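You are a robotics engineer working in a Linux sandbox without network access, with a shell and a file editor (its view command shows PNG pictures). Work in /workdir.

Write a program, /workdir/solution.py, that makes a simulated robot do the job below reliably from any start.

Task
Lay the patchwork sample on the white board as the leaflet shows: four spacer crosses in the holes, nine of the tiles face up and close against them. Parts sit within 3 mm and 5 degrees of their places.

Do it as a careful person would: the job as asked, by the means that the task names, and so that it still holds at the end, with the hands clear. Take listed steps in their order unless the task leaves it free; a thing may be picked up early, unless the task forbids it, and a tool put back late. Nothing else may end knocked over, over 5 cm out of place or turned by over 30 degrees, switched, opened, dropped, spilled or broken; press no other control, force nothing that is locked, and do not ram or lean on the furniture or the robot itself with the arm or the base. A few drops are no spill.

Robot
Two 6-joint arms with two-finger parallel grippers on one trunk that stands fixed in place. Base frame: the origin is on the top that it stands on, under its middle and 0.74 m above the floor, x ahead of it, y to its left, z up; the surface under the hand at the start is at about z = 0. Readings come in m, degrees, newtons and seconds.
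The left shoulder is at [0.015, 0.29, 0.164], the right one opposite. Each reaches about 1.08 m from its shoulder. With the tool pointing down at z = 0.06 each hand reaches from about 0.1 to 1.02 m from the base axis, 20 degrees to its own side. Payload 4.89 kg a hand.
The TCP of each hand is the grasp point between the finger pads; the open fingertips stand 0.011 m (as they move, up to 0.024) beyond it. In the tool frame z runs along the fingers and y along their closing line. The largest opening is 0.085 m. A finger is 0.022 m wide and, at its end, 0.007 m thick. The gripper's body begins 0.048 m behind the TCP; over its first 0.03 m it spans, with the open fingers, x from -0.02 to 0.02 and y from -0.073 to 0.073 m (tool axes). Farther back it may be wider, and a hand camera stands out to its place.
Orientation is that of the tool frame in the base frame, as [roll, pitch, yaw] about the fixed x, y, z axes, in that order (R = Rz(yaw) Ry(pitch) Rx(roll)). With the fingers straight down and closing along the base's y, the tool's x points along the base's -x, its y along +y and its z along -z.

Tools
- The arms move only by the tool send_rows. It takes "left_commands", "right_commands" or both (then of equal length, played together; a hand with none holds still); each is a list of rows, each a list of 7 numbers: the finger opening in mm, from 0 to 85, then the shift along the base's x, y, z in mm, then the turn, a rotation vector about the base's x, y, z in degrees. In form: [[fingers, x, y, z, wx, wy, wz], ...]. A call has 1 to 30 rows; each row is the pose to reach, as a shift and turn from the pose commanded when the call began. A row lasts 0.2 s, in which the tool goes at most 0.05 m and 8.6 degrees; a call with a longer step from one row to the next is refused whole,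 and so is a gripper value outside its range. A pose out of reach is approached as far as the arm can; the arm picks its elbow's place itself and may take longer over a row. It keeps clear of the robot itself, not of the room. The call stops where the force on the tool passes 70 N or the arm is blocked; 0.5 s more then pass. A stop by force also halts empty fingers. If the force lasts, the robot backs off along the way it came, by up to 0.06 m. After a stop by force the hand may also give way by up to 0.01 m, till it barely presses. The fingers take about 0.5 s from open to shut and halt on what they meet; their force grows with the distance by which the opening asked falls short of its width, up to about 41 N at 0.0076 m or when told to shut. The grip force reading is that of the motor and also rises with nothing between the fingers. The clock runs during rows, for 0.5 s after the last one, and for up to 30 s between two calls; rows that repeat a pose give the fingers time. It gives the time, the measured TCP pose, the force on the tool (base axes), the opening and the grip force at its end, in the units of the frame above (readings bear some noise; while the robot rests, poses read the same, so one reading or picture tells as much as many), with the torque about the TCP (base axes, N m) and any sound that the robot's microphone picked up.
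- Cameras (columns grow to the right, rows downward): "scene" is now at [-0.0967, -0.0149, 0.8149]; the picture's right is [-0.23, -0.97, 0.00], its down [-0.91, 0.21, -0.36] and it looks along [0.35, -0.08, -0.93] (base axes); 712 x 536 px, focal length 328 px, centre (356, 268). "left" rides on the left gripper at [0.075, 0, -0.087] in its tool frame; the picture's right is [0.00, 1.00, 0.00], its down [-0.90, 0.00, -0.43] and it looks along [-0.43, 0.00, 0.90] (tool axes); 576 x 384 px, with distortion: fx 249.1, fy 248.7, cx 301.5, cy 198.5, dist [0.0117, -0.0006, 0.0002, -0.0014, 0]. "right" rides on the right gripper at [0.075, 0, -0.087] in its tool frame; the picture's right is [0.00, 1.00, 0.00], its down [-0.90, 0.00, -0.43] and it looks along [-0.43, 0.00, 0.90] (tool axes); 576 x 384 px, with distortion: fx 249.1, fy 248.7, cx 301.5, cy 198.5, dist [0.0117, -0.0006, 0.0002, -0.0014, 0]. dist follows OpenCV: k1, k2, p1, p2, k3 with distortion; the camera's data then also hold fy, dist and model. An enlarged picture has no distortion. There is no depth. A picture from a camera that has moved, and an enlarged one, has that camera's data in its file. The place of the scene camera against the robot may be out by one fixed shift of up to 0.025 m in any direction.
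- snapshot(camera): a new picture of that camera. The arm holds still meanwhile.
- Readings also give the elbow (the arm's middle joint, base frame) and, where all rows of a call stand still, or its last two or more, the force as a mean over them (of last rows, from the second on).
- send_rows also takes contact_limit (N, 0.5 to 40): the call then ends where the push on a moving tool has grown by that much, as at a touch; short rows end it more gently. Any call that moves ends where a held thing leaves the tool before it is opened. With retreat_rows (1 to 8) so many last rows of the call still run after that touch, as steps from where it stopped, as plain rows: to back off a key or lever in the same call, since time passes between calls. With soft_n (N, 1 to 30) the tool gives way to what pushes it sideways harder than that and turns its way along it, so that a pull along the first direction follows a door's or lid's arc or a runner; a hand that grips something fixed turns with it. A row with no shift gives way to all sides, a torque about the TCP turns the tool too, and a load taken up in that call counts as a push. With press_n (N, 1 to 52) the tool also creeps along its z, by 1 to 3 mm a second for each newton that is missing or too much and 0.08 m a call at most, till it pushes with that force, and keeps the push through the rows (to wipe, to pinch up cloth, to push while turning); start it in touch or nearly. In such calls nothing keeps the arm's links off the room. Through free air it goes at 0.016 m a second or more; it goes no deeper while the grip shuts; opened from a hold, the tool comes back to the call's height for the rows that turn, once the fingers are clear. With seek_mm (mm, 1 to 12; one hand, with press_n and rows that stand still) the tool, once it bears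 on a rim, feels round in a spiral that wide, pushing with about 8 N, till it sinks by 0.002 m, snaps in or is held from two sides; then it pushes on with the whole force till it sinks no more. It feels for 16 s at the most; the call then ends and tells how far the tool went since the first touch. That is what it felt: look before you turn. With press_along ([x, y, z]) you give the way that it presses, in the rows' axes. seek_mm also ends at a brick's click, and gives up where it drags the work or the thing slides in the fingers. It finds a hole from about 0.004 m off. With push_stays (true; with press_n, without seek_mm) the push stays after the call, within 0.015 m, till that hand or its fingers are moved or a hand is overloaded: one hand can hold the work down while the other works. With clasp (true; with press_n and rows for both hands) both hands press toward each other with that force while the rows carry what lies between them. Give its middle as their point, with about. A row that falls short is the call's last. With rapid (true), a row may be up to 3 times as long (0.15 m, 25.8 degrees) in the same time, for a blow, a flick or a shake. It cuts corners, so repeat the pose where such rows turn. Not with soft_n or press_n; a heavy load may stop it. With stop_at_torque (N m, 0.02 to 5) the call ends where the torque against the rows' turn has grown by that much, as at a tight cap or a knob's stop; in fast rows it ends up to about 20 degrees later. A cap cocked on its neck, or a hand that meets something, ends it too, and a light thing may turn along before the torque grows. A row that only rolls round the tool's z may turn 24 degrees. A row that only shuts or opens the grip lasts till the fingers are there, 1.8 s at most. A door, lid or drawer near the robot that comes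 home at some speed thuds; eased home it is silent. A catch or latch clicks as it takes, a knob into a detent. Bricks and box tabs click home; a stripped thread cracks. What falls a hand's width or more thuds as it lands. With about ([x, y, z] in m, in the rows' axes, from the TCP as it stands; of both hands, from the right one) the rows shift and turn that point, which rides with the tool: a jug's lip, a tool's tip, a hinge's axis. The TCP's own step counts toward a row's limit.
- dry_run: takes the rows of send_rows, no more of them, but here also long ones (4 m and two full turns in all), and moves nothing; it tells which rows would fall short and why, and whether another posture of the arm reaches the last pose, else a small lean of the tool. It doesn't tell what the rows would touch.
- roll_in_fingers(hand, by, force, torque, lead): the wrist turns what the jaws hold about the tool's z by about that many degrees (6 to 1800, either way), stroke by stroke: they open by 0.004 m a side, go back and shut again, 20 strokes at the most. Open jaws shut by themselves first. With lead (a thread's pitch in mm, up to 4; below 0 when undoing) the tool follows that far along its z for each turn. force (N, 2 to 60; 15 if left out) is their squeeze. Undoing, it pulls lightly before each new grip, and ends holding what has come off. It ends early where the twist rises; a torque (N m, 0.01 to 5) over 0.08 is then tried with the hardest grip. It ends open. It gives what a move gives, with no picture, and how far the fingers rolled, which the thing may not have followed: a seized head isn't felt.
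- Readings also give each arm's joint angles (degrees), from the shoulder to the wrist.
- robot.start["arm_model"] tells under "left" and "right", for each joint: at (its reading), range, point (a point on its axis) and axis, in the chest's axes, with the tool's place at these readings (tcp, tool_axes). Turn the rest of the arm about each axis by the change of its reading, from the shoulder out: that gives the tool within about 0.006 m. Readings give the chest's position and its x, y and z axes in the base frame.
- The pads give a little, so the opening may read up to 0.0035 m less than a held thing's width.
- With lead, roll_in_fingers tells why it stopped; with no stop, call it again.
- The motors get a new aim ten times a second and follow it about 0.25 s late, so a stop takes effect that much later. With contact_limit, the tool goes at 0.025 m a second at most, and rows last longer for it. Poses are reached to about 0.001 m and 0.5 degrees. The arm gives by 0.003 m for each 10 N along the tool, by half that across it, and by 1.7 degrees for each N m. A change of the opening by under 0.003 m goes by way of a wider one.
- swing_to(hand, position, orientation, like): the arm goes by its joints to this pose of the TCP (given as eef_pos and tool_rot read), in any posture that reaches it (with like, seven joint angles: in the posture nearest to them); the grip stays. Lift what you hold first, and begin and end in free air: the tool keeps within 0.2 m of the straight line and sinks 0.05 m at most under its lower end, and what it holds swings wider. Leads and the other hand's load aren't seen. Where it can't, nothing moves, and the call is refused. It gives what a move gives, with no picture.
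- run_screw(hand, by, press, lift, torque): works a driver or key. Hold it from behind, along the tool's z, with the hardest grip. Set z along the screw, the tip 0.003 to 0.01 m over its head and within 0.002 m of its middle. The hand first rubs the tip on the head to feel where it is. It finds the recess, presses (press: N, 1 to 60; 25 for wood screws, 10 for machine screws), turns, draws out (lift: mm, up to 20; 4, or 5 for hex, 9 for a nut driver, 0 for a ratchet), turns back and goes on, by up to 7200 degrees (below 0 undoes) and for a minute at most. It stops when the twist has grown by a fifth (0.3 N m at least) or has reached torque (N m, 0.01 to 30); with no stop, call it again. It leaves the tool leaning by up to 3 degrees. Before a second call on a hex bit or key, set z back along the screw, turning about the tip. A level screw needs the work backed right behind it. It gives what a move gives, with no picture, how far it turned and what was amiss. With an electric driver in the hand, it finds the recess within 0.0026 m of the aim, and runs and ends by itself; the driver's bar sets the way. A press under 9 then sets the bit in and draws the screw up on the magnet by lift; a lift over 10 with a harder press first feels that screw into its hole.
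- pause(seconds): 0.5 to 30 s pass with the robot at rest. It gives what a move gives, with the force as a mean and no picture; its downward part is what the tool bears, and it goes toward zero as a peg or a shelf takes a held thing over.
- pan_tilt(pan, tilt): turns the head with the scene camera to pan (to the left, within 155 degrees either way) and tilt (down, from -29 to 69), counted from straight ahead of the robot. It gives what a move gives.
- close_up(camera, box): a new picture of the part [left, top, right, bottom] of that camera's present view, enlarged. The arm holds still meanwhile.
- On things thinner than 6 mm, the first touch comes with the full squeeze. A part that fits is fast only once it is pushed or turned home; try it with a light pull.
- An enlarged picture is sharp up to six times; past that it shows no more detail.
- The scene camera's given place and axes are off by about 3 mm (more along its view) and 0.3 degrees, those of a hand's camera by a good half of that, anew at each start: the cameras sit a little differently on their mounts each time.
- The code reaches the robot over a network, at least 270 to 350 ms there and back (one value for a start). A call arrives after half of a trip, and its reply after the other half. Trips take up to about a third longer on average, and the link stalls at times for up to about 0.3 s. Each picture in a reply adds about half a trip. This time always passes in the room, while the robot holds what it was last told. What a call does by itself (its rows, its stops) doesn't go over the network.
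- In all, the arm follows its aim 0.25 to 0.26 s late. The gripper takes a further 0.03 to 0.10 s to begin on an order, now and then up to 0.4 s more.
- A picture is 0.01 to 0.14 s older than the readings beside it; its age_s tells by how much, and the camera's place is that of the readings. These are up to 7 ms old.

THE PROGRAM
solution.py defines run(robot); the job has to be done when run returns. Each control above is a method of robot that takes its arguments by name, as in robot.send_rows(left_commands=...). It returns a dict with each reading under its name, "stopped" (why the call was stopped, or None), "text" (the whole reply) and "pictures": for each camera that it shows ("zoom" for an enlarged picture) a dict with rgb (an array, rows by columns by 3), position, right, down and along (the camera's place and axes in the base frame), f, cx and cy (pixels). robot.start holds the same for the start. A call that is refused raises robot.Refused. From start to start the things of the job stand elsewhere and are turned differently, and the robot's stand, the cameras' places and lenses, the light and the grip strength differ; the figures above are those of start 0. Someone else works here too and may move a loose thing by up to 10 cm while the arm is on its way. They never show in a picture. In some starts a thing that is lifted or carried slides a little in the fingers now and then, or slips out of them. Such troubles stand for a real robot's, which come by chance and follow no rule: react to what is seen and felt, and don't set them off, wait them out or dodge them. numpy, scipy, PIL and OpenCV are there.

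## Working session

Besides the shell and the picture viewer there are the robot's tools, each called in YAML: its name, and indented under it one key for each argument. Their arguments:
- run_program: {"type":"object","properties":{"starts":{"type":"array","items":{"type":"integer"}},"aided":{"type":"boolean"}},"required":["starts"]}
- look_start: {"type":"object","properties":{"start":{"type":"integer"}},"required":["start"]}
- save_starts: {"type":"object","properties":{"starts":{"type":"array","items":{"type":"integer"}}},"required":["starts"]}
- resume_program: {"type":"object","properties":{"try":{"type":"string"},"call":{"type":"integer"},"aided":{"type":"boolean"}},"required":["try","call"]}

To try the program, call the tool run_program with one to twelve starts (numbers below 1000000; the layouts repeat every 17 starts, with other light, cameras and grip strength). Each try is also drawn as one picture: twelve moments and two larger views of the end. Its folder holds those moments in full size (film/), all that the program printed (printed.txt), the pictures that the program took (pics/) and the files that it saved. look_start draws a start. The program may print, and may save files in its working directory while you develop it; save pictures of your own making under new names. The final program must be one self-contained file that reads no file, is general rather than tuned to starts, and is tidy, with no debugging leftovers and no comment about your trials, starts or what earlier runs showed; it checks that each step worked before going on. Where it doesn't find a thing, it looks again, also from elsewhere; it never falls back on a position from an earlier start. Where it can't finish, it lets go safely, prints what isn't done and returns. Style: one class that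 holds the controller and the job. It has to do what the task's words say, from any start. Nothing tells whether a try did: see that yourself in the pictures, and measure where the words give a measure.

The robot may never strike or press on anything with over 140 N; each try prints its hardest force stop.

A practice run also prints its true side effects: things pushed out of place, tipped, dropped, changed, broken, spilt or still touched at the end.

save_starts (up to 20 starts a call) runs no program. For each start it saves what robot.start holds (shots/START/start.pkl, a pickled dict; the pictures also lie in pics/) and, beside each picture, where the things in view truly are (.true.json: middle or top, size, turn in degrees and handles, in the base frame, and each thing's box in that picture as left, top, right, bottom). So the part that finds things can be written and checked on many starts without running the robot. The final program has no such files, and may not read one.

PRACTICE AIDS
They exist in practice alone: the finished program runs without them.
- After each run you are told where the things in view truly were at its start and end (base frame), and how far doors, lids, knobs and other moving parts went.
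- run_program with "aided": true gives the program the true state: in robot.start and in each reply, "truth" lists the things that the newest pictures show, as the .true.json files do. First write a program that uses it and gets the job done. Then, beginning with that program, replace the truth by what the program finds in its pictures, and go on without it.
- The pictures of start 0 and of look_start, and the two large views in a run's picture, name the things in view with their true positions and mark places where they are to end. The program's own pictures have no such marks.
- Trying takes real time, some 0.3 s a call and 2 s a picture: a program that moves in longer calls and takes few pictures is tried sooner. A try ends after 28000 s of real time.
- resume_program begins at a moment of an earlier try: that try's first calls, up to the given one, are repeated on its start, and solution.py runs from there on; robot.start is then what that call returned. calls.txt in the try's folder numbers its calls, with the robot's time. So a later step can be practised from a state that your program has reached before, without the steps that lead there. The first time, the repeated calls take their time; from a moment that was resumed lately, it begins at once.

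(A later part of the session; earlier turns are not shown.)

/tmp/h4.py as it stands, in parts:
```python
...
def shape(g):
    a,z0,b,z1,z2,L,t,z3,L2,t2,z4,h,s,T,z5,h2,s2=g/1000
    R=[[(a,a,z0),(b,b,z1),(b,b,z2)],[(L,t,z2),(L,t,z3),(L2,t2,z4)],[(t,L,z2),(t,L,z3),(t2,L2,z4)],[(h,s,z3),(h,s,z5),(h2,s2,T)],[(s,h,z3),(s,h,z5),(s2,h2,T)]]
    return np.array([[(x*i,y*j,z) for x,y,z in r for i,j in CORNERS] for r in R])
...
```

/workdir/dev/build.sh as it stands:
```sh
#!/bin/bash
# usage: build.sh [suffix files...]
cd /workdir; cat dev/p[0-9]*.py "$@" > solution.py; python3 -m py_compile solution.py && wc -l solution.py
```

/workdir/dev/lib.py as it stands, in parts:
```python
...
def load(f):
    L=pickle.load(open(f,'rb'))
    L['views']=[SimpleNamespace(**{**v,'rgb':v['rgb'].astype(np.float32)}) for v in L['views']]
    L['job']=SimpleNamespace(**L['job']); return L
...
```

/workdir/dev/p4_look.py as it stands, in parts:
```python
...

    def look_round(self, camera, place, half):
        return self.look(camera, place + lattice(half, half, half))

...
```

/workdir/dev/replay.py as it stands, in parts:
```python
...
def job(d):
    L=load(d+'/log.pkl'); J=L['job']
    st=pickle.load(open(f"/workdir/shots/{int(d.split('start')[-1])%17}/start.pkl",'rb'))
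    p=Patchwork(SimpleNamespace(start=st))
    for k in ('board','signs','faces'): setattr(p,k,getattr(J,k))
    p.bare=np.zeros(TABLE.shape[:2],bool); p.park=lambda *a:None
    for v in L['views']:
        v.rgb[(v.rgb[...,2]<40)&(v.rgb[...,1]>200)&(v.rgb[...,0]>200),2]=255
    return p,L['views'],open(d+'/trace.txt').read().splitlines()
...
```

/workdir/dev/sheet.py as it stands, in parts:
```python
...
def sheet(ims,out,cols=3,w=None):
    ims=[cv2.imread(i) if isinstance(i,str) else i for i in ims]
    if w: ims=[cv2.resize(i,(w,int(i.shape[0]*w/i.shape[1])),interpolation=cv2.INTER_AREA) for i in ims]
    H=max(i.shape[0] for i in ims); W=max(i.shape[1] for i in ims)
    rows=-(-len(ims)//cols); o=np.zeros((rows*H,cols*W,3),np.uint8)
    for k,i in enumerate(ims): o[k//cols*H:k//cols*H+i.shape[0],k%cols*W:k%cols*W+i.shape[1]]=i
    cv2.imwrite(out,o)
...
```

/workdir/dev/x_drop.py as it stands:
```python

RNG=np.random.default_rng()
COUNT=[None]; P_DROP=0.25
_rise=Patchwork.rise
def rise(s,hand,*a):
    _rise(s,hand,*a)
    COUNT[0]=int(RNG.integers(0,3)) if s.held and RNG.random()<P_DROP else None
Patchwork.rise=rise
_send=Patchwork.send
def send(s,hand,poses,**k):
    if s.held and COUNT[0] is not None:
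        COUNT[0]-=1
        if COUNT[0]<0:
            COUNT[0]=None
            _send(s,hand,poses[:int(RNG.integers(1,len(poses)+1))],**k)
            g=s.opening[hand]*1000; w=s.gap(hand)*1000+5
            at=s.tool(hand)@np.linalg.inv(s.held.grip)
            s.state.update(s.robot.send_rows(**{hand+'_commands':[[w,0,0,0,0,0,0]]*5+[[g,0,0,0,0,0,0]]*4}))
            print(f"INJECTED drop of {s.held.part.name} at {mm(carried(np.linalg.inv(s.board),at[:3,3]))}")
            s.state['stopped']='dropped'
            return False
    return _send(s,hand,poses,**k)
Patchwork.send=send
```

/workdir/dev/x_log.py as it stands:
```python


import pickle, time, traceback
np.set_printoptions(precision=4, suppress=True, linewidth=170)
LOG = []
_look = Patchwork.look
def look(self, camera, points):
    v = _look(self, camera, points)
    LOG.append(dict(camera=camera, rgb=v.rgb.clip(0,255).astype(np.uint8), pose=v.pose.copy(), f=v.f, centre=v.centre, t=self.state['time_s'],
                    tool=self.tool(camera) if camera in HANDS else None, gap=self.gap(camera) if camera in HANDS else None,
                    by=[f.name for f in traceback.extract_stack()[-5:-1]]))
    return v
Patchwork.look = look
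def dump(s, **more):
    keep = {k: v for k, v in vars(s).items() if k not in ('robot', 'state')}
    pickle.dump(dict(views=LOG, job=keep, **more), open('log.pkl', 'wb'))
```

run_program:
  starts: [51,52,54,55,57,58,59,60,61,63,66,67]

```text
start 51: the program ran to its end; ended at 1148 s after 575 calls; force stops 0; side effects: none; picture: runs/017_start51/film.png
truly, at the start (base frame, m): spacer cross middle [0.417, -0.238, 0.018], turned -27.0 degrees; spacer cross middle [0.45, -0.354, 0.027], turned -86.0 degrees; spacer cross middle [0.452, -0.399, 0.027], turned -86.0 degrees; spacer cross middle [0.35, -0.385, 0.018], turned 10.0 degrees; daisy tile middle [0.306, 0.268, 0.005], turned -77.0 degrees; trellis tile middle [0.281, -0.304, 0.005], turned 172.0 degrees; star tile middle [0.129, 0.28, 0.005], turned 76.0 degrees; diamond tile middle [0.42, 0.073, 0.005], turned -85.0 degrees; chequered tile middle [0.115, -0.076, 0.005], turned -140.0 degrees; petal tile middle [0.192, -0.268, 0.005], turned 136.0 degrees; square pattern tile middle [0.272, -0.417, 0.005], turned -18.0 degrees; lattice tile middle [0.429, 0.202, 0.005], turned 65.0 degrees; leaflet middle [0.6, 0.088, 0.133], turned -94.0 degrees; pattern card middle [0.62, -0.301, 0.111], turned -69.0 degrees; striped tile middle [0.34, 0.08, 0.005], turned -90.0 degrees; spacer stand middle [0.451, -0.376, 0.009], turned -86.0 degrees
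truly, at the end (base frame, m): spacer cross middle [0.348, -0.128, 0.027], turned 0.0 degrees; spacer cross middle [0.292, -0.072, 0.027], turned -90.0 degrees; spacer cross middle [0.348, -0.072, 0.027], turned 0.0 degrees; spacer cross middle [0.292, -0.128, 0.027], turned 90.0 degrees; daisy tile middle [0.32, -0.1, 0.023], turned 180.0 degrees; trellis tile middle [0.376, -0.1, 0.023], turned -90.0 degrees; star tile middle [0.264, -0.1, 0.023], turned -180.0 degrees; wheel tile middle [0.32, -0.044, 0.023], turned -90.0 degrees; diamond tile middle [0.32, -0.157, 0.023], turned -90.0 degrees; chequered tile middle [0.376, -0.045, 0.023], turned -90.0 degrees; petal tile middle [0.375, -0.155, 0.023], turned 90.0 degrees; square pattern tile middle [0.264, -0.044, 0.023], turned 0.0 degrees; lattice tile middle [0.264, -0.156, 0.023], turned 0.0 degrees

start 52: the program ran to its end; ended at 1110 s after 525 calls; force stops 0; side effects: none; picture: runs/017_start52/film.png
truly, at the start (base frame, m): spacer cross middle [0.36, -0.224, 0.018], turned -143.0 degrees; spacer cross middle [0.374, -0.277, 0.018], turned -125.0 degrees; spacer cross middle [0.282, -0.369, 0.018], turned 140.0 degrees; daisy tile middle [0.329, 0.241, 0.005], turned -100.0 degrees; trellis tile middle [0.295, -0.231, 0.005], turned -74.0 degrees; star tile middle [0.06, 0.15, 0.005], turned 135.0 degrees; wheel tile middle [0.06, -0.244, 0.005], turned 144.0 degrees; diamond tile middle [0.418, 0.141, 0.005], turned 77.0 degrees; chequered tile middle [0.168, 0.088, 0.005], turned -19.0 degrees; petal tile middle [0.12, -0.069, 0.005], turned -76.0 degrees; lattice tile middle [0.428, 0.217, 0.005], turned -88.0 degrees; leaflet middle [0.577, 0.074, 0.133],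 turned -87.0 degrees; pattern card middle [0.565, -0.371, 0.111], turned -86.0 degrees; striped tile middle [0.34, 0.13, 0.005], turned -90.0 degrees; cube pattern tile middle [0.25, 0.22, 0.005], turned -90.0 degrees; spacer stand middle [0.42, -0.31, 0.009], turned -90.0 degrees
truly, at the end (base frame, m): spacer cross middle [0.292, -0.022, 0.027], turned -89.0 degrees; spacer cross middle [0.348, -0.078, 0.027], turned -90.0 degrees; spacer cross middle [0.348, -0.022, 0.027], turned -180.0 degrees; spacer cross middle [0.292, -0.078, 0.027], turned -90.0 degrees; daisy tile middle [0.32, -0.05, 0.023], turned -90.0 degrees; trellis tile middle [0.376, -0.05, 0.023], turned 0.0 degrees; star tile middle [0.264, -0.05, 0.023], turned 90.0 degrees; wheel tile middle [0.32, 0.006, 0.023], turned -90.0 degrees; diamond tile middle [0.32, -0.107, 0.023], turned -180.0 degrees; chequered tile middle [0.376, 0.007, 0.023], turned 90.0 degrees; petal tile middle [0.376, -0.106, 0.023], turned -90.0 degrees; square pattern tile middle [0.264, 0.006, 0.023], turned -180.0 degrees; lattice tile middle [0.263, -0.105, 0.023], turned -90.0 degrees

start 54: the program ran to its end; ended at 1203 s after 580 calls; force stops 0; side effects: none; picture: runs/017_start54/film.png
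truly, at the start (base frame, m): spacer cross middle [0.487, -0.234, 0.018], turned -92.0 degrees; spacer cross middle [0.352, -0.222, 0.009], turned -126.0 degrees; spacer cross middle [0.353, -0.27, 0.009], turned -80.0 degrees; spacer cross middle [0.42, -0.328, 0.027], turned -90.0 degrees; daisy tile middle [0.369, 0.257, 0.005], turned -87.0 degrees; trellis tile middle [0.301, -0.202, 0.005], turned -74.0 degrees; star tile middle [0.274, 0.415, 0.005], turned -102.0 degrees; wheel tile middle [0.088, -0.15, 0.005], turned -69.0 degrees; diamond tile middle [0.415, 0.162, 0.005], turned 19.0 degrees; chequered tile middle [0.256, 0.184, 0.005], turned 78.0 degrees; petal tile middle [0.193, -0.16, 0.005], turned 65.0 degrees; square pattern tile middle [0.27, -0.319, 0.005], turned -104.0 degrees; lattice tile middle [0.396, 0.356, 0.005], turned -60.0 degrees; pattern card middle [0.614, -0.283, 0.111], turned -81.0 degrees; leaflet middle [0.608, 0.146, 0.133], turned -93.0 degrees; spacer stand middle [0.42, -0.26, 0.009], turned -90.0 degrees
truly, at the end (base frame, m): spacer cross middle [0.348, 0.028, 0.027], turned -90.0 degrees; spacer cross middle [0.348, -0.028, 0.027], turned 0.0 degrees; spacer cross middle [0.292, -0.028, 0.027], turned 92.0 degrees; spacer cross middle [0.292, 0.028, 0.027], turned 1.0 degrees; daisy tile middle [0.32, 0.0, 0.023], turned -90.0 degrees; trellis tile middle [0.376, 0.001, 0.023], turned -90.0 degrees; star tile middle [0.263, 0.0, 0.023], turned 0.0 degrees; wheel tile middle [0.32, 0.056, 0.023], turned 0.0 degrees; diamond tile middle [0.32, -0.056, 0.023], turned 0.0 degrees; chequered tile middle [0.375, 0.056, 0.023], turned 90.0 degrees; petal tile middle [0.377, -0.056, 0.023], turned 90.0 degrees;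 square pattern tile middle [0.264, 0.055, 0.023], turned -90.0 degrees; lattice tile middle [0.265, -0.056, 0.023], turned -90.0 degrees

start 55: the program ran to its end; ended at 1176 s after 551 calls; force stops 0; side effects: none; picture: runs/017_start55/film.png
truly, at the start (base frame, m): spacer cross middle [0.482, -0.139, 0.027], turned -96.0 degrees; spacer cross middle [0.477, -0.183, 0.027], turned -96.0 degrees; spacer cross middle [0.404, -0.257, 0.018], turned -98.0 degrees; spacer cross middle [0.254, -0.398, 0.018], turned 1.0 degrees; daisy tile middle [0.357, 0.257, 0.005], turned -85.0 degrees; trellis tile middle [0.362, -0.178, 0.005], turned 141.0 degrees; star tile middle [0.395, 0.381, 0.005], turned -90.0 degrees; wheel tile middle [0.193, -0.28, 0.005], turned -73.0 degrees; diamond tile middle [0.468, 0.149, 0.005], turned -72.0 degrees; chequered tile middle [0.163, 0.131, 0.005], turned 136.0 degrees; petal tile middle [0.08, -0.074, 0.005], turned 74.0 degrees; square pattern tile middle [0.284, -0.287, 0.005], turned 139.0 degrees; lattice tile middle [0.469, 0.246, 0.005], turned -69.0 degrees; leaflet middle [0.629, 0.179, 0.133], turned -86.0 degrees; pattern card middle [0.626, -0.245, 0.111], turned -91.0 degrees; spacer stand middle [0.475, -0.206, 0.009], turned -96.0 degrees
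truly, at the end (base frame, m): spacer cross middle [0.292, 0.028, 0.027], turned -90.0 degrees; spacer cross middle [0.348, -0.028, 0.027], turned -90.0 degrees; spacer cross middle [0.292, -0.028, 0.027], turned -90.0 degrees; spacer cross middle [0.348, 0.028, 0.027], turned 0.0 degrees; daisy tile middle [0.32, 0.0, 0.023], turned -90.0 degrees; trellis tile middle [0.376, 0.0, 0.023], turned -180.0 degrees; star tile middle [0.264, 0.0, 0.023], turned 90.0 degrees; wheel tile middle [0.32, 0.056, 0.023], turned 90.0 degrees; diamond tile middle [0.32, -0.056, 0.023], turned 0.0 degrees; chequered tile middle [0.375, 0.056, 0.023], turned 90.0 degrees; petal tile middle [0.375, -0.055, 0.023], turned 90.0 degrees; square pattern tile middle [0.263, 0.056, 0.023], turned -180.0 degrees; lattice tile middle [0.264, -0.056, 0.023], turned 180.0 degrees

start 57: the program ran to its end; ended at 1127 s after 550 calls; force stops 0; side effects: none; picture: runs/017_start57/film.png
truly, at the start (base frame, m): spacer cross middle [0.47, -0.054, 0.018], turned 26.0 degrees; spacer cross middle [0.482, -0.166, 0.018], turned -18.0 degrees; spacer cross middle [0.462, -0.321, 0.018], turned 14.0 degrees; spacer cross middle [0.47, -0.373, 0.018], turned -99.0 degrees; daisy tile middle [0.337, 0.313, 0.005], turned -92.0 degrees; trellis tile middle [0.308, -0.205, 0.005], turned -114.0 degrees; star tile middle [0.218, 0.379, 0.005], turned 33.0 degrees; wheel tile middle [0.102, -0.247, 0.005], turned -45.0 degrees; diamond tile middle [0.47, 0.141, 0.005], turned -10.0 degrees; chequered tile middle [0.205, 0.185, 0.005], turned -138.0 degrees; petal tile middle [0.222, -0.163, 0.005], turned 27.0 degrees; square pattern tile middle [0.295, -0.344,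 0.005], turned 140.0 degrees; lattice tile middle [0.444, 0.272, 0.005], turned -114.0 degrees; pattern card middle [0.625, -0.248, 0.111], turned -94.0 degrees; leaflet middle [0.632, 0.138, 0.133], turned -89.0 degrees; spacer stand middle [0.42, -0.26, 0.009], turned -90.0 degrees
truly, at the end (base frame, m): spacer cross middle [0.348, 0.028, 0.027], turned 91.0 degrees; spacer cross middle [0.292, 0.028, 0.027], turned 0.0 degrees; spacer cross middle [0.292, -0.028, 0.027], turned 90.0 degrees; spacer cross middle [0.348, -0.028, 0.027], turned -1.0 degrees; daisy tile middle [0.32, 0.0, 0.023], turned -90.0 degrees; trellis tile middle [0.376, 0.0, 0.023], turned 180.0 degrees; star tile middle [0.263, 0.0, 0.023], turned -90.0 degrees; wheel tile middle [0.32, 0.056, 0.023], turned 0.0 degrees; diamond tile middle [0.319, -0.056, 0.023], turned -90.0 degrees; chequered tile middle [0.375, 0.057, 0.023], turned 90.0 degrees; petal tile middle [0.375, -0.056, 0.023], turned 0.0 degrees; square pattern tile middle [0.264, 0.056, 0.023], turned 180.0 degrees; lattice tile middle [0.264, -0.055, 0.023], turned 180.0 degrees

start 58: the program ran to its end; ended at 1328 s after 616 calls; force stops 0; side effects: none; picture: runs/017_start58/film.png
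truly, at the start (base frame, m): spacer cross middle [0.434, -0.145, 0.018], turned 29.0 degrees; spacer cross middle [0.426, -0.261, 0.027], turned -74.0 degrees; spacer cross middle [0.438, -0.304, 0.027], turned -74.0 degrees; spacer cross middle [0.294, -0.423, 0.018], turned 81.0 degrees; daisy tile middle [0.348, 0.368, 0.005], turned 89.0 degrees; trellis tile middle [0.322, -0.176, 0.005], turned -97.0 degrees; star tile middle [0.25, 0.412, 0.005], turned 98.0 degrees; wheel tile middle [0.127, -0.264, 0.005], turned -37.0 degrees; diamond tile middle [0.47, 0.161, 0.005], turned 5.0 degrees; chequered tile middle [0.12, 0.143, 0.005], turned -63.0 degrees; petal tile middle [0.225, -0.183, 0.005], turned 93.0 degrees; square pattern tile middle [0.24, -0.281, 0.005], turned 44.0 degrees; lattice tile middle [0.419, 0.25, 0.005], turned -23.0 degrees; pattern card middle [0.623, -0.262, 0.111], turned -107.0 degrees; leaflet middle [0.629, 0.189, 0.133], turned -90.0 degrees; spacer stand middle [0.432, -0.282, 0.009], turned -74.0 degrees
truly, at the end (base frame, m): spacer cross middle [0.292, 0.028, 0.027], turned 90.0 degrees; spacer cross middle [0.348, -0.028, 0.027], turned 0.0 degrees; spacer cross middle [0.292, -0.028, 0.027], turned 0.0 degrees; spacer cross middle [0.348, 0.028, 0.027], turned 1.0 degrees; daisy tile middle [0.32, 0.0, 0.023], turned 90.0 degrees; trellis tile middle [0.377, 0.0, 0.023], turned -90.0 degrees; star tile middle [0.263, 0.001, 0.023], turned 0.0 degrees; wheel tile middle [0.32, 0.056, 0.023], turned 0.0 degrees; diamond tile middle [0.32, -0.056, 0.023], turned 90.0 degrees; chequered tile middle [0.377, 0.056, 0.023], turned -90.0 degrees; petal tile middle [0.375, -0.056, 0.023], turned 90.0 degrees; square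 pattern tile middle [0.264, 0.056, 0.023], turned 0.0 degrees; lattice tile middle [0.265, -0.056, 0.023], turned -90.0 degrees

start 59: the program ran to its end; ended at 1431 s after 690 calls; force stops 0; side effects: none; picture: runs/017_start59/film.png
truly, at the start (base frame, m): spacer cross middle [0.369, -0.249, 0.018], turned 82.0 degrees; spacer cross middle [0.342, -0.346, 0.018], turned 7.0 degrees; spacer cross middle [0.481, -0.403, 0.009], turned 80.0 degrees; spacer cross middle [0.453, -0.467, 0.018], turned -176.0 degrees; daisy tile middle [0.369, 0.248, 0.005], turned -165.0 degrees; trellis tile middle [0.319, -0.289, 0.005], turned -93.0 degrees; star tile middle [0.254, 0.363, 0.005], turned -72.0 degrees; wheel tile middle [0.179, -0.387, 0.005], turned 72.0 degrees; diamond tile middle [0.484, 0.005, 0.005], turned -75.0 degrees; chequered tile middle [0.222, 0.076, 0.005], turned -44.0 degrees; petal tile middle [0.127, -0.204, 0.005], turned 109.0 degrees; square pattern tile middle [0.337, -0.476, 0.005], turned -73.0 degrees; lattice tile middle [0.485, 0.155, 0.005], turned -35.0 degrees; leaflet middle [0.646, 0.055, 0.133], turned -88.0 degrees; pattern card middle [0.582, -0.368, 0.111], turned -89.0 degrees; striped tile middle [0.34, 0.08, 0.005], turned -90.0 degrees
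truly, at the end (base frame, m): spacer cross middle [0.348, -0.128, 0.027], turned 90.0 degrees; spacer cross middle [0.292, -0.128, 0.027], turned 90.0 degrees; spacer cross middle [0.348, -0.072, 0.027], turned 90.0 degrees; spacer cross middle [0.292, -0.072, 0.027], turned -90.0 degrees; daisy tile middle [0.32, -0.1, 0.023], turned 90.0 degrees; trellis tile middle [0.376, -0.1, 0.023], turned -90.0 degrees; star tile middle [0.264, -0.1, 0.023], turned -90.0 degrees; wheel tile middle [0.32, -0.044, 0.023], turned -180.0 degrees; diamond tile middle [0.32, -0.156, 0.023], turned -180.0 degrees; chequered tile middle [0.375, -0.044, 0.023], turned -90.0 degrees; petal tile middle [0.375, -0.155, 0.023], turned 180.0 degrees; square pattern tile middle [0.265, -0.044, 0.023], turned 0.0 degrees; lattice tile middle [0.264, -0.155, 0.023], turned 0.0 degrees

start 60: the program ran to its end; ended at 1460 s after 705 calls; force stops 0; side effects: none; picture: runs/017_start60/film.png
truly, at the start (base frame, m): spacer cross middle [0.399, -0.118, 0.011], turned -89.0 degrees; spacer cross middle [0.422, -0.185, 0.018], turned -171.0 degrees; spacer cross middle [0.359, -0.251, 0.018], turned 172.0 degrees; spacer cross middle [0.481, -0.191, 0.027], turned -90.0 degrees; daisy tile middle [0.428, 0.299, 0.005], turned -94.0 degrees; trellis tile middle [0.309, -0.127, 0.005], turned 58.0 degrees; wheel tile middle [0.2, -0.251, 0.005], turned 169.0 degrees; diamond tile middle [0.422, 0.215, 0.005], turned -77.0 degrees; chequered tile middle [0.229, 0.241, 0.005], turned 55.0 degrees; petal tile middle [0.157, -0.037, 0.005], turned 143.0 degrees; square pattern tile middle [0.279, -0.255, 0.005], turned -99.0 degrees; lattice tile middle [0.349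, 0.416, 0.005], turned 93.0 degrees; leaflet middle [0.644, 0.166, 0.133], turned -94.0 degrees; spacer stand middle [0.481, -0.123, 0.009], turned -90.0 degrees; pattern card middle [0.614, -0.216, 0.111], turned -85.0 degrees; striped tile middle [0.34, 0.23, 0.005], turned -90.0 degrees
truly, at the end (base frame, m): spacer cross middle [0.292, 0.022, 0.027], turned -90.0 degrees; spacer cross middle [0.292, 0.078, 0.027], turned -90.0 degrees; spacer cross middle [0.348, 0.022, 0.027], turned -90.0 degrees; spacer cross middle [0.348, 0.078, 0.027], turned 0.0 degrees; daisy tile middle [0.32, 0.05, 0.023], turned -90.0 degrees; trellis tile middle [0.376, 0.05, 0.023], turned 90.0 degrees; star tile middle [0.264, 0.05, 0.023], turned 90.0 degrees; wheel tile middle [0.32, 0.107, 0.023], turned -90.0 degrees; diamond tile middle [0.32, -0.006, 0.023], turned -90.0 degrees; chequered tile middle [0.376, 0.106, 0.023], turned 90.0 degrees; petal tile middle [0.375, -0.006, 0.023], turned 90.0 degrees; square pattern tile middle [0.265, 0.105, 0.023], turned -90.0 degrees; lattice tile middle [0.265, -0.006, 0.023], turned 0.0 degrees

start 61: the program ran to its end; ended at 1083 s after 501 calls; force stops 0; side effects: none; picture: runs/017_start61/film.png
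truly, at the start (base frame, m): spacer cross middle [0.467, 0.009, 0.018], turned -155.0 degrees; spacer cross middle [0.446, -0.112, 0.018], turned -177.0 degrees; spacer cross middle [0.483, -0.259, 0.018], turned -118.0 degrees; spacer cross middle [0.3, -0.344, 0.018], turned 106.0 degrees; daisy tile middle [0.362, 0.304, 0.005], turned 75.0 degrees; trellis tile middle [0.284, -0.167, 0.005], turned -62.0 degrees; star tile middle [0.089, 0.221, 0.005], turned -121.0 degrees; wheel tile middle [0.187, -0.263, 0.005], turned -37.0 degrees; diamond tile middle [0.427, 0.185, 0.005], turned 36.0 degrees; chequered tile middle [0.114, 0.052, 0.005], turned -68.0 degrees; petal tile middle [0.139, -0.073, 0.005], turned -27.0 degrees; square pattern tile middle [0.325, -0.258, 0.005], turned 14.0 degrees; lattice tile middle [0.445, 0.275, 0.005], turned -169.0 degrees; pattern card middle [0.629, -0.209, 0.111], turned -101.0 degrees; leaflet middle [0.608, 0.188, 0.133], turned -90.0 degrees; spacer stand middle [0.42, -0.26, 0.009], turned -90.0 degrees
truly, at the end (base frame, m): spacer cross middle [0.348, 0.028, 0.027], turned -90.0 degrees; spacer cross middle [0.292, 0.028, 0.027], turned -180.0 degrees; spacer cross middle [0.292, -0.028, 0.027], turned 180.0 degrees; daisy tile middle [0.32, 0.0, 0.023], turned 90.0 degrees; trellis tile middle [0.376, -0.001, 0.023], turned -90.0 degrees; star tile middle [0.263, 0.0, 0.023], turned -180.0 degrees; wheel tile middle [0.32, 0.056, 0.023], turned 90.0 degrees; diamond tile middle [0.32, -0.056, 0.023], turned 0.0 degrees; chequered tile middle [0.377, 0.055, 0.023], turned 90.0 degrees; petal tile middle [0.376, -0.056, 0.023], turned 90.0 degrees; square pattern tile middle [0.263, 0.055, 0.023], turned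 0.0 degrees; lattice tile middle [0.265, -0.055, 0.023], turned 90.0 degrees

start 63: the program ran to its end; ended at 1235 s after 595 calls; force stops 0; side effects: none; picture: runs/017_start63/film.png
truly, at the start (base frame, m): spacer cross middle [0.376, -0.198, 0.011], turned 105.0 degrees; spacer cross middle [0.27, -0.156, 0.018], turned -37.0 degrees; spacer cross middle [0.302, -0.371, 0.018], turned 9.0 degrees; spacer cross middle [0.41, -0.444, 0.018], turned 55.0 degrees; daisy tile middle [0.361, 0.3, 0.005], turned -74.0 degrees; trellis tile middle [0.328, -0.198, 0.005], turned -86.0 degrees; star tile middle [0.177, 0.342, 0.005], turned 103.0 degrees; wheel tile middle [0.075, -0.251, 0.005], turned -71.0 degrees; diamond tile middle [0.427, 0.184, 0.005], turned 149.0 degrees; chequered tile middle [0.211, 0.188, 0.005], turned 29.0 degrees; petal tile middle [0.143, -0.066, 0.005], turned -103.0 degrees; square pattern tile middle [0.298, -0.285, 0.005], turned -94.0 degrees; lattice tile middle [0.452, 0.294, 0.005], turned -129.0 degrees; leaflet middle [0.631, 0.122, 0.133], turned -98.0 degrees; pattern card middle [0.644, -0.258, 0.111], turned -90.0 degrees; spacer stand middle [0.463, -0.269, 0.009], turned -77.0 degrees
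truly, at the end (base frame, m): spacer cross middle [0.292, -0.028, 0.027], turned -90.0 degrees; spacer cross middle [0.292, 0.028, 0.027], turned 1.0 degrees; spacer cross middle [0.348, 0.028, 0.027], turned 90.0 degrees; spacer cross middle [0.348, -0.028, 0.027], turned 90.0 degrees; daisy tile middle [0.32, 0.0, 0.023], turned -90.0 degrees; trellis tile middle [0.377, 0.0, 0.023], turned -90.0 degrees; star tile middle [0.265, 0.0, 0.023], turned -180.0 degrees; wheel tile middle [0.32, 0.056, 0.023], turned -90.0 degrees; diamond tile middle [0.321, -0.056, 0.023], turned -180.0 degrees; chequered tile middle [0.376, 0.055, 0.023], turned -90.0 degrees; petal tile middle [0.377, -0.055, 0.023], turned 180.0 degrees; square pattern tile middle [0.264, 0.056, 0.023], turned -90.0 degrees; lattice tile middle [0.263, -0.056, 0.023], turned -90.0 degrees

start 66: the program ran to its end; ended at 1265 s after 610 calls; force stops 0; side effects: none; picture: runs/017_start66/film.png
truly, at the start (base frame, m): spacer cross middle [0.442, -0.209, 0.018], turned -104.0 degrees; spacer cross middle [0.448, -0.321, 0.009], turned 70.0 degrees; spacer cross middle [0.318, -0.374, 0.018], turned 124.0 degrees; spacer cross middle [0.298, -0.458, 0.018], turned 175.0 degrees; daisy tile middle [0.274, 0.175, 0.005], turned -88.0 degrees; trellis tile middle [0.274, -0.281, 0.005], turned -150.0 degrees; star tile middle [0.092, 0.23, 0.005], turned 159.0 degrees; diamond tile middle [0.375, 0.09, 0.005], turned 100.0 degrees; chequered tile middle [0.125, 0.109, 0.005], turned 73.0 degrees; petal tile middle [0.174, -0.268, 0.005], turned 34.0 degrees; square pattern tile middle [0.214, -0.385, 0.005], turned 141.0 degrees; lattice tile middle [0.374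, 0.191, 0.005], turned -49.0 degrees; leaflet middle [0.553, 0.09, 0.133], turned -88.0 degrees; pattern card middle [0.578, -0.325, 0.111], turned -97.0 degrees; spacer stand middle [0.37, -0.36, 0.009], turned -90.0 degrees; striped tile middle [0.29, 0.08, 0.005], turned -90.0 degrees
truly, at the end (base frame, m): spacer cross middle [0.242, -0.072, 0.027], turned -90.0 degrees; spacer cross middle [0.242, -0.128, 0.027], turned 2.0 degrees; spacer cross middle [0.298, -0.128, 0.027], turned -180.0 degrees; spacer cross middle [0.298, -0.072, 0.027], turned -90.0 degrees; daisy tile middle [0.27, -0.1, 0.023], turned -180.0 degrees; trellis tile middle [0.326, -0.1, 0.023], turned 0.0 degrees; star tile middle [0.214, -0.099, 0.023], turned 180.0 degrees; wheel tile middle [0.27, -0.044, 0.023], turned -90.0 degrees; diamond tile middle [0.27, -0.156, 0.023], turned 90.0 degrees; chequered tile middle [0.327, -0.045, 0.023], turned 90.0 degrees; petal tile middle [0.326, -0.155, 0.023], turned -180.0 degrees; square pattern tile middle [0.214, -0.044, 0.023], turned 180.0 degrees; lattice tile middle [0.215, -0.156, 0.023], turned -90.0 degrees

start 67: the program ran to its end; ended at 1186 s after 582 calls; force stops 0; side effects: none; picture: runs/017_start67/film.png
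truly, at the start (base frame, m): spacer cross middle [0.469, -0.089, 0.018], turned -87.0 degrees; spacer cross middle [0.41, -0.247, 0.027], turned -92.0 degrees; spacer cross middle [0.408, -0.292, 0.027], turned -92.0 degrees; spacer cross middle [0.444, -0.409, 0.011], turned 15.0 degrees; daisy tile middle [0.324, 0.26, 0.005], turned -91.0 degrees; trellis tile middle [0.392, -0.136, 0.005], turned -90.0 degrees; star tile middle [0.136, 0.271, 0.005], turned -54.0 degrees; wheel tile middle [0.231, -0.304, 0.005], turned 62.0 degrees; diamond tile middle [0.465, 0.193, 0.005], turned -45.0 degrees; chequered tile middle [0.11, 0.094, 0.005], turned -164.0 degrees; petal tile middle [0.21, -0.196, 0.005], turned 9.0 degrees; square pattern tile middle [0.321, -0.241, 0.005], turned -72.0 degrees; lattice tile middle [0.407, 0.29, 0.005], turned -55.0 degrees; pattern card middle [0.626, -0.201, 0.111], turned -76.0 degrees; leaflet middle [0.659, 0.16, 0.133], turned -88.0 degrees; spacer stand middle [0.409, -0.269, 0.009], turned -92.0 degrees
truly, at the end (base frame, m): spacer cross middle [0.348, 0.028, 0.027], turned -89.0 degrees; spacer cross middle [0.292, 0.028, 0.027], turned -89.0 degrees; spacer cross middle [0.348, -0.028, 0.027], turned -90.0 degrees; spacer cross middle [0.292, -0.028, 0.027], turned 90.0 degrees; daisy tile middle [0.32, 0.0, 0.023], turned -90.0 degrees; trellis tile middle [0.376, 0.0, 0.023], turned 0.0 degrees; star tile middle [0.264, 0.0, 0.023], turned 180.0 degrees; wheel tile middle [0.32, 0.056, 0.023], turned 0.0 degrees; diamond tile middle [0.32, -0.057, 0.023], turned -90.0 degrees; chequered tile middle [0.375, 0.056, 0.023], turned -90.0 degrees; petal tile middle [0.375, -0.056, 0.023], turned 0.0 degrees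; square pattern tile middle [0.264, 0.056, 0.023], turned -90.0 degrees; lattice tile middle [0.264, -0.056, 0.023], turned -180.0 degrees
```

```bash
cd /workdir; for d in runs/017_start*; do echo "== $d: $(cat $d/printed.txt | head -3)"; grep -h '!!' $d/trace.txt | cut -c1-200; tail -1 $d/trace.txt | cut -c1-90; done
```

```text
== runs/017_start51: 
1144.5 #575 survey tiles 9 crosses [([348.3, -128.3, 26.5], (0.0)), ([292.3, -128.2, 26.5]
== runs/017_start52: 
!! Trouble with the middle tile: the fingers are 40 mm apart and do not hold the middle tile.
1106.4 #525 survey tiles 9 crosses [([291.8, -21.9, 26.5], (0.0)), ([348.0, -22.1, 26.5], 
== runs/017_start54: 
!! Trouble with the near tile: the right arm did not get through: stopped in row 18 (right hand): the held thing left the tool; the commanded pose is now the measured one.
1199.4 #580 survey tiles 9 crosses [([347.8, -27.9, 26.5], (0.0)), ([348.3, 28.5, 26.5], (
== runs/017_start55: 
!! Trouble with the far left tile: the left hand was stopped on its way up: stopped in row 7 (left hand): the held thing left the tool; the commanded pose is now the measured one.
!! Trouble with the far left tile: the left arm did not get through: stopped in row 11 (left hand): the held thing left the tool; the commanded pose is now the measured one.
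1171.2 #551 survey tiles 9 crosses [([348.2, -27.6, 26.5], (0.0)), ([291.8, 27.9, 26.5], (
== runs/017_start57: 
1122.9 #550 survey tiles 9 crosses [([348.0, 27.8, 26.5], (0.0)), ([292.4, 28.2, 26.5], (0
== runs/017_start58: 
!! Trouble with the far left cross: the right arm did not get through: stopped in row 20 (right hand): the held thing left the tool; the commanded pose is now the measured one.
!! Trouble with the right tile: the fingers are 40 mm apart and do not hold the right tile.
!! Trouble with the far right tile: the right hand was stopped on its way up: stopped in row 7 (right hand): the held thing left the tool; the commanded pose is now the measured one.
1323.4 #616 survey tiles 9 crosses [([291.9, 28.4, 26.5], (0.0)), ([347.6, -28.0, 26.5], (
== runs/017_start59: 
!! Trouble with the middle tile: the left arm did not get through: stopped in row 12 (left hand): the held thing left the tool; the commanded pose is now the measured one.
!! Trouble with the near tile: the fingers are 40 mm apart and do not hold the near tile.
1426.9 #690 survey tiles 9 crosses [([291.8, -127.8, 26.5], (0.0)), ([348.0, -128.1, 26.5]
== runs/017_start60: 
!! Trouble with the far left cross: the fingers are 0 mm apart and do not hold the cross.
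!! Trouble with the far left tile: the left hand was stopped on its way up: stopped in row 7 (left hand): the held thing left the tool; the commanded pose is now the measured one.
1456.2 #705 survey tiles 9 crosses [([292.2, 22.0, 26.5], (0.0)), ([348.1, 21.8, 26.5], (0
== runs/017_start61: 
1078.4 #501 survey tiles 9 crosses [([292.2, 27.9, 26.5], (0.0)), ([348.0, 28.2, 26.5], (0
== runs/017_start63: 
!! Trouble with the left tile: the left tile is not where it was.
!! Trouble with the far right tile: the right hand was stopped on its way up: stopped in row 7 (right hand): the held thing left the tool; the commanded pose is now the measured one.
!! Trouble with the near right tile: the left arm did not get through: stopped in row 10 (left hand): the held thing left the tool; the commanded pose is now the measured one.
1230.5 #595 survey tiles 9 crosses [([292.0, 27.7, 26.5], (0.0)), ([292.0, -27.9, 26.5], (
== runs/017_start66: 
!! Trouble with the far left tile: the fingers are 42 mm apart and do not hold the far left tile.
1260.9 #610 survey tiles 9 crosses [([241.9, -71.9, 26.5], (0.0)), ([298.1, -72.4, 26.5], 
== runs/017_start67: 
!! Trouble with the far tile: the fingers are 40 mm apart and do not hold the far tile.
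1182.8 #582 survey tiles 9 crosses [([348.5, 27.6, 26.5], (0.0)), ([347.9, -28.0, 26.5], (
```

View /workdir/runs/017_start61/film.png

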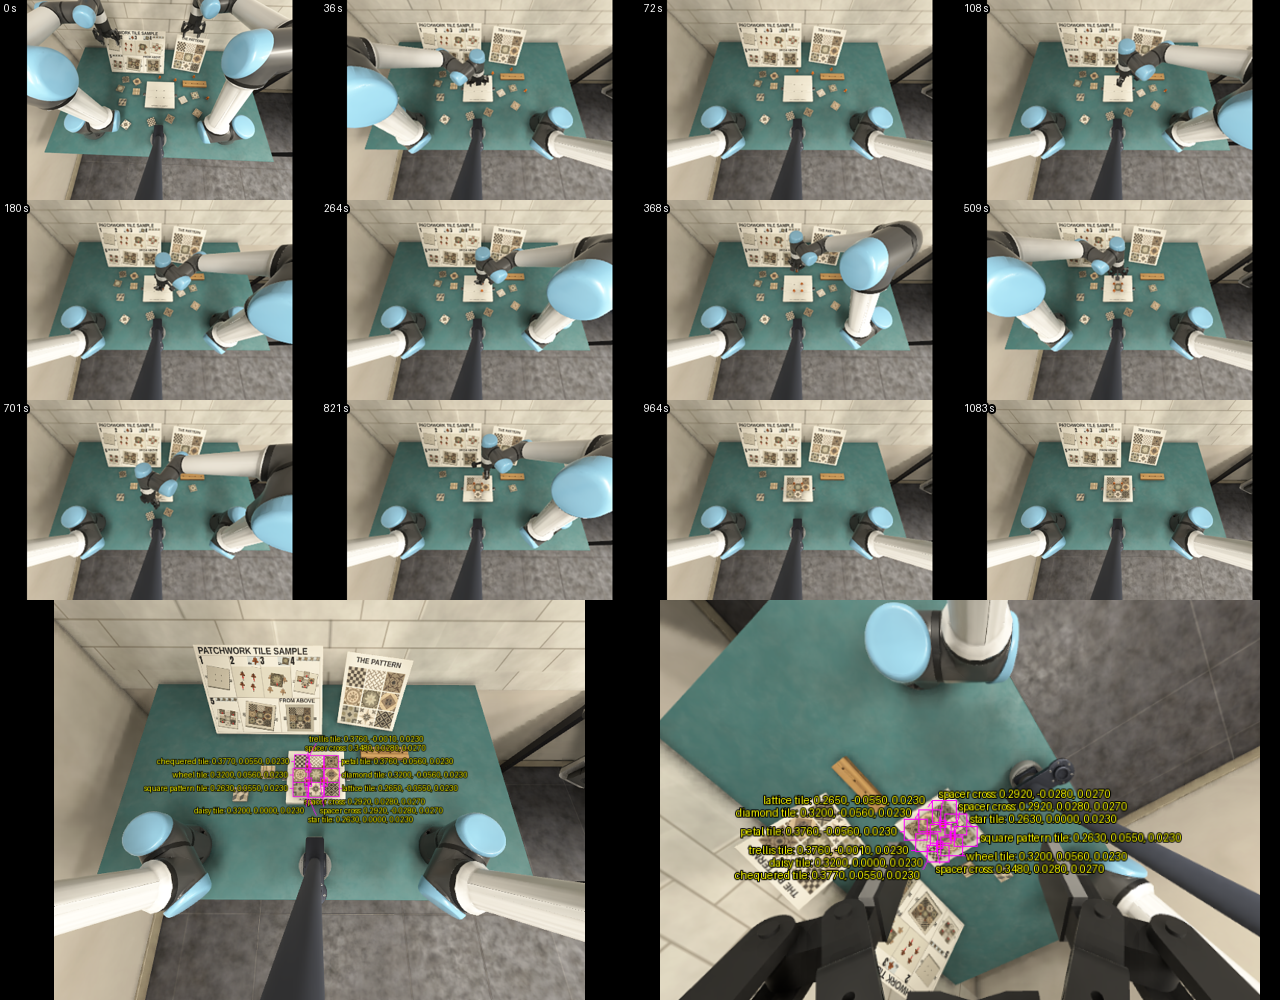

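```bash
cd /workdir/dev; cat > ends.py <<'EOF'
"""Final close views of the runs, on one sheet."""
from lib import *
ims=[]
for d in sys.argv[2:]:
    V=pickle.load(open(d+'/log.pkl','rb'))['views']
    v=[v for v in V if 'survey' in v['by'] and 'look_round' in v['by']][-1]
    im=np.ascontiguousarray(v['rgb'][:,:,::-1]); h,w=im.shape[:2]; im=im[h//6:-h//6,w//4:-w//4].copy()
    cv2.putText(im,d.split('start')[-1],(5,25),0,.9,(255,0,0),2); ims.append(im)
sheet(ims,sys.argv[1],4,330)
EOF
python3 ends.py /tmp/a.png ../runs/017_start*; cd ..; for s in 52 58 59 66 67 60; do echo == $s; grep -B4 -A2 'fingers are' runs/017_start$s/trace.txt | cut -c1-190; done
```

```text
== 52
 390.9 #170 see v35 cross [348.0, -22.1, 9.0] tilt 0.0 change [0.2, -0.1, -0.0] [0.0, 0.0, 0.1]
 390.9 #170 plan middle tile at [329.5, 241.1, 10.0] left park 55 lean 0.0 w 52 open 64 free 9.0 cost 1.4 goal [-0.0, -0.0, 10.0] cpu 1.1
 408.7 #175 see v36 middle tile [329.4, 240.8, 10.0] tilt 0.0 change [-0.1, -0.3, -0.0] [0.0, 0.0, 0.1]
 414.7 #177 settle [0.0, 0.2, 0.4] [-0.3, 0.1, 0.0]
!! Trouble with the middle tile: the fingers are 40 mm apart and do not hold the middle tile.
 426.7 #188 survey tiles 9 crosses [([291.8, -21.9, 26.5], (0.0)), ([348.0, -22.1, 26.5], (0.0)), ([291.7, -78.0, 26.5], (0.0)), ([347.8, -78.3, 26.5], (0.0))] misfits [] cpu 7.7
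 426.7 #188 plan middle tile at [374.2, 320.0, 10.0] left park 55 lean 0.0 w 52 open 64 free 9.0 cost 1.4 goal [-0.0, -0.0, 10.0] cpu 1.0
== 58
 658.7 #290 see v52 left tile [319.7, 56.1, 28.0] tilt 0.0 change [-0.2, -0.2, 0.0] [0.0, 0.0, -0.1]
 658.7 #290 plan right tile at [469.6, 160.0, 10.0] left park 55 lean 0.0 w 52 open 64 free 9.0 cost 1.1 goal [0.0, -56.3, 10.0] cpu 2.1
 670.2 #294 see v53 right tile [469.9, 160.5, 10.0] tilt 0.0 change [0.3, 0.4, 0.0] [0.0, 0.0, -0.1]
 680.0 #298 settle [-0.2, -0.3, 0.1] [0.1, -0.1, 0.1]
!! Trouble with the right tile: the fingers are 40 mm apart and do not hold the right tile.
 693.1 #309 survey tiles 9 crosses [([291.9, 28.4, 26.5], (0.0)), ([347.6, -28.0, 26.5], (0.0)), ([291.9, -27.9, 26.5], (0.0)), ([348.3, 28.1, 26.5], (0.0))] misfits [((0, 0), [0.8, 0.6, 0.0
 693.1 #309 plan right tile at [498.0, 253.3, 10.0] left park 55 lean 0.0 w 52 open 64 free 9.0 cost 3.2 goal [0.0, -56.3, 10.0] cpu 1.0
== 59
 879.2 #404 see v63 right tile [320.2, -156.1, 28.0] tilt 0.0 change [0.2, 0.2, -0.0] [0.0, 0.0, 0.0]
 879.2 #404 plan near tile at [253.0, 363.1, 10.0] right park 55 lean 0.0 w 52 open 64 free 9.0 cost 2.4 goal [-56.3, -0.0, 10.0] cpu 1.0
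 896.7 #410 see v64 near tile [253.6, 363.6, 10.0] tilt 0.0 change [0.6, 0.4, 0.0] [0.0, 0.0, -0.1]
 908.0 #415 settle [0.3, -0.2, 0.3] [0.0, 0.3, 0.1]
!! Trouble with the near tile: the fingers are 40 mm apart and do not hold the near tile.
 922.5 #427 survey tiles 9 crosses [([291.8, -127.8, 26.5], (0.0)), ([348.0, -128.1, 26.5], (0.0)), ([292.2, -71.8, 26.5], (0.0)), ([348.5, -72.0, 26.5], (0.0))] misfits [((0, 0), [0.4, 0.6,
 922.5 #427 plan near tile at [224.4, 419.8, 10.0] right park 55 lean 10.0 w 52 open 64 free 9.0 cost 3.7 goal [-56.3, -0.0, 10.0] cpu 0.8
== 66
 778.0 #363 see v53 near tile [214.3, -99.2, 28.0] tilt 0.0 change [0.7, 0.7, 0.0] [0.0, 0.0, -0.0]
 778.0 #363 plan far left tile at [126.2, 109.4, 10.0] right park 55 lean 0.0 w 52 open 64 free 9.0 cost 1.2 goal [57.0, 72.0, 10.0] cpu 1.4
 786.1 #367 see v54 far left tile [125.5, 109.1, 10.0] tilt 0.0 change [-0.7, -0.3, 0.0] [0.0, 0.0, 0.0]
 796.0 #371 settle [0.0, -0.5, -0.2] [-0.0, -0.1, 0.1]
!! Trouble with the far left tile: the fingers are 42 mm apart and do not hold the far left tile.
 809.5 #383 survey tiles 9 crosses [([241.9, -71.9, 26.5], (0.0)), ([298.1, -72.4, 26.5], (0.0)), ([297.7, -128.4, 26.5], (0.0)), ([242.0, -128.1, 26.5], (0.0))] misfits [((0, 0), [0.2, 0.3,
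 809.5 #383 plan far left tile at [125.9, 110.0, 10.0] left park 55 lean 0.0 w 52 open 64 free 9.0 cost 1.5 goal [57.0, 72.0, 10.0] cpu 1.2
== 67
 491.1 #222 see v42 far tile [392.0, -136.4, 10.0] tilt 0.0 change [0.0, -0.0, 0.0] [0.0, 0.0, -0.0]
 502.2 #227 settle [-0.3, 0.2, -0.2] [0.0, -0.1, 0.0]
 512.4 #232 held v43 [0.4, -0.3, -0.1] [-0.0, -0.1, -0.0] gap 0.0519 F [-0.21, 0.02, -0.61]
 517.9 #235 settle [-0.3, -0.1, -0.1] [-0.1, -0.1, 0.3]
!! Trouble with the far tile: the fingers are 40 mm apart and do not hold the far tile.
 541.7 #252 survey tiles 9 crosses [([348.5, 27.6, 26.5], (0.0)), ([347.9, -28.0, 26.5], (0.0)), ([292.2, 28.0, 26.5], (0.0)), ([292.4, -28.2, 26.5], (0.0))] misfits [((0, 0), [0.6, 0.3, 0.0
 541.7 #252 plan left tile at [231.3, -304.6, 10.0] left park 55 lean 0.0 w 52 open 64 free 9.0 cost 2.3 goal [0.0, 56.3, 10.0] cpu 1.2
== 60
 326.7 #144 plan cross at [481.9, -190.8, 9.0] right park 55 lean 0.0 w 12 open 32 free 13.0 cost 1.0 goal [-28.0, 28.0, -9.0] cpu 1.2
 326.7 #144 plan cross at [422.6, -185.4, -0.0] right park 55 lean 0.0 w 12 open 32 free 13.9 cost 1.0 goal [-28.0, 28.0, -9.0] cpu 1.5
 340.6 #148 see v33 cross [421.3, -185.5, -0.0] tilt 0.0 change [-1.3, -0.1, 0.0] [0.0, 0.0, 0.4]
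 357.1 #155 settle [-0.1, -0.4, -0.1] [0.2, 0.3, -0.2]
!! Trouble with the far left cross: the fingers are 0 mm apart and do not hold the cross.
 370.0 #166 survey tiles 9 crosses [([292.2, 22.0, 26.5], (0.0)), ([348.1, 21.8, 26.5], (0.0)), ([405.5, -126.5, 11.1], (75.3)), ([482.0, -190.8, 26.5], (0.0))] misfits [] cpu 9.0
 370.0 #166 plan cross at [400.3, -110.3, 15.6] right park 55 lean 42.0 w 12 open 32 free 4.5 cost 10.1 goal [-88.5, -68.4, 15.6] cpu 5.0
```

View /tmp/a.png

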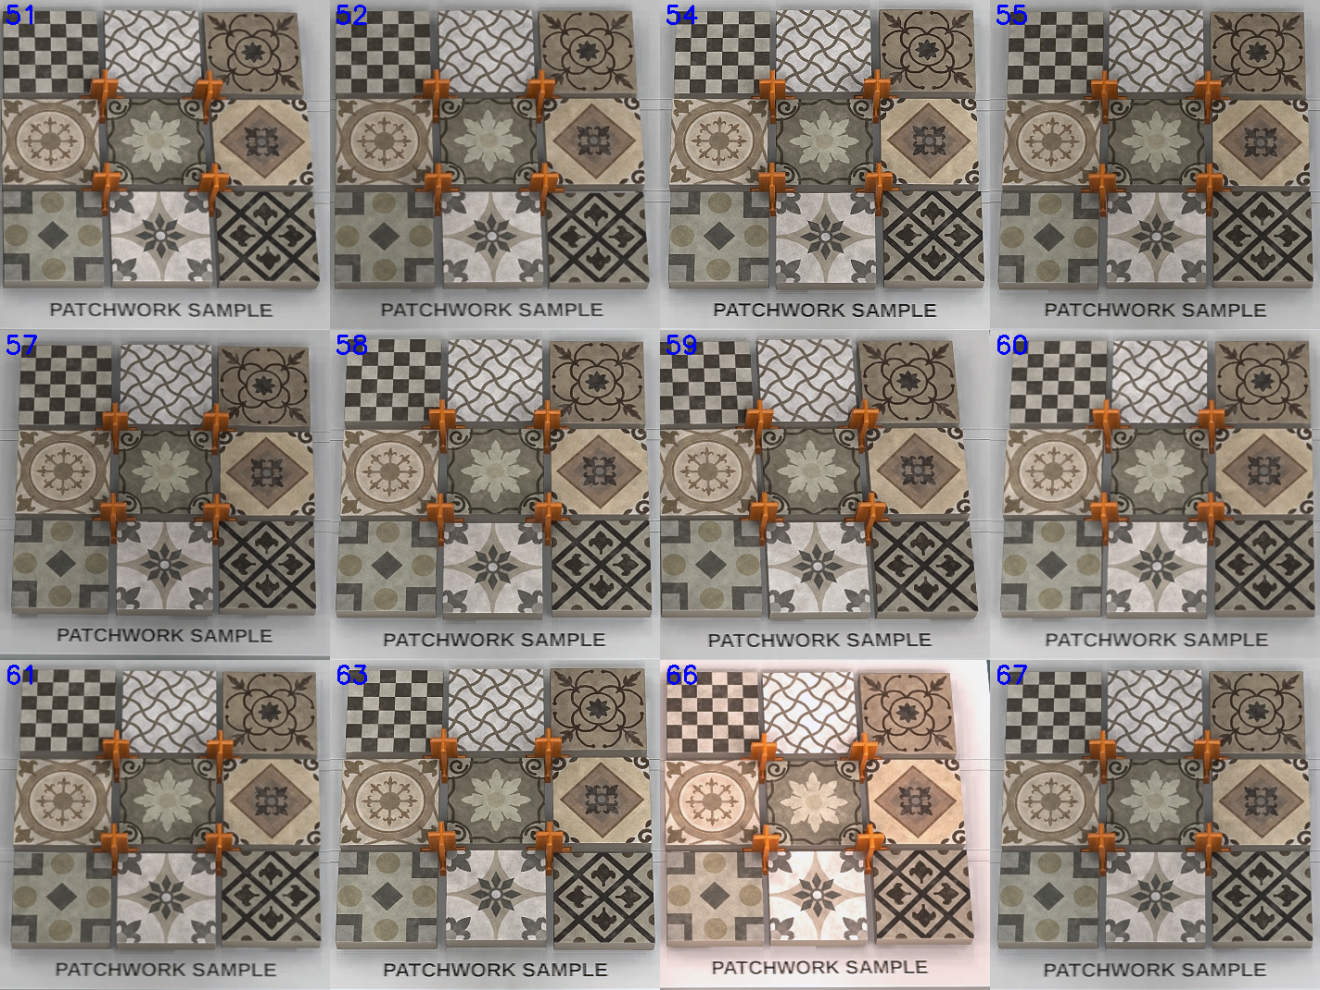

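```bash
cd /workdir; mkdir -p dev/bak017; cp dev/p*.py dev/bak017/; dev/build.sh dev/x_log.py dev/x_trace.py dev/x_drop.py; grep -h calibrate runs/017_start*/trace.txt | cut -c1-200
```

```text
1608 solution.py
 109.5 #53 calibrate board [319.9, -100.1] 0.12 gains [[0.94, 1.0, 1.07], [0.94, 1.0, 1.07], [1.0, 0.99, 1.01]]
 113.4 #53 calibrate board [319.9, -50.0] 0.09 gains [[0.94, 0.99, 1.09], [0.95, 0.99, 1.07], [0.94, 0.98, 1.08]]
 108.8 #52 calibrate board [319.9, -0.0] 0.02 gains [[0.94, 0.99, 1.08], [0.96, 0.96, 1.1], [0.94, 0.99, 1.08]]
 112.3 #52 calibrate board [319.9, -0.0] 0.09 gains [[0.91, 0.98, 1.13], [0.91, 0.98, 1.14], [0.92, 0.98, 1.12]]
 109.3 #52 calibrate board [319.9, -0.0] -0.09 gains [[0.97, 0.98, 1.05], [0.97, 0.97, 1.06], [0.97, 0.98, 1.06]]
 112.2 #52 calibrate board [319.9, -0.0] -0.05 gains [[0.93, 0.99, 1.1], [0.91, 0.99, 1.13], [0.95, 0.98, 1.08]]
 107.6 #52 calibrate board [319.9, -100.0] 0.09 gains [[0.96, 0.99, 1.05], [0.99, 0.99, 1.02], [0.96, 0.99, 1.05]]
 113.7 #53 calibrate board [319.9, 49.9] 0.16 gains [[0.96, 0.99, 1.05], [0.97, 0.99, 1.05], [0.97, 0.99, 1.05]]
 113.9 #52 calibrate board [320.0, -0.1] 0.05 gains [[0.93, 0.98, 1.11], [0.96, 0.98, 1.06], [0.95, 0.97, 1.09]]
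 109.2 #52 calibrate board [319.9, 0.1] -0.05 gains [[0.94, 0.98, 1.09], [0.94, 0.98, 1.09], [0.92, 0.99, 1.11]]
 110.7 #52 calibrate board [269.9, -100.0] -0.07 gains [[0.93, 0.97, 1.11], [0.91, 0.99, 1.13], [0.96, 0.96, 1.1]]
 107.9 #52 calibrate board [319.9, -0.0] 0.02 gains [[0.98, 0.99, 1.03], [1.01, 0.99, 1.0], [0.97, 0.99, 1.04]]
```

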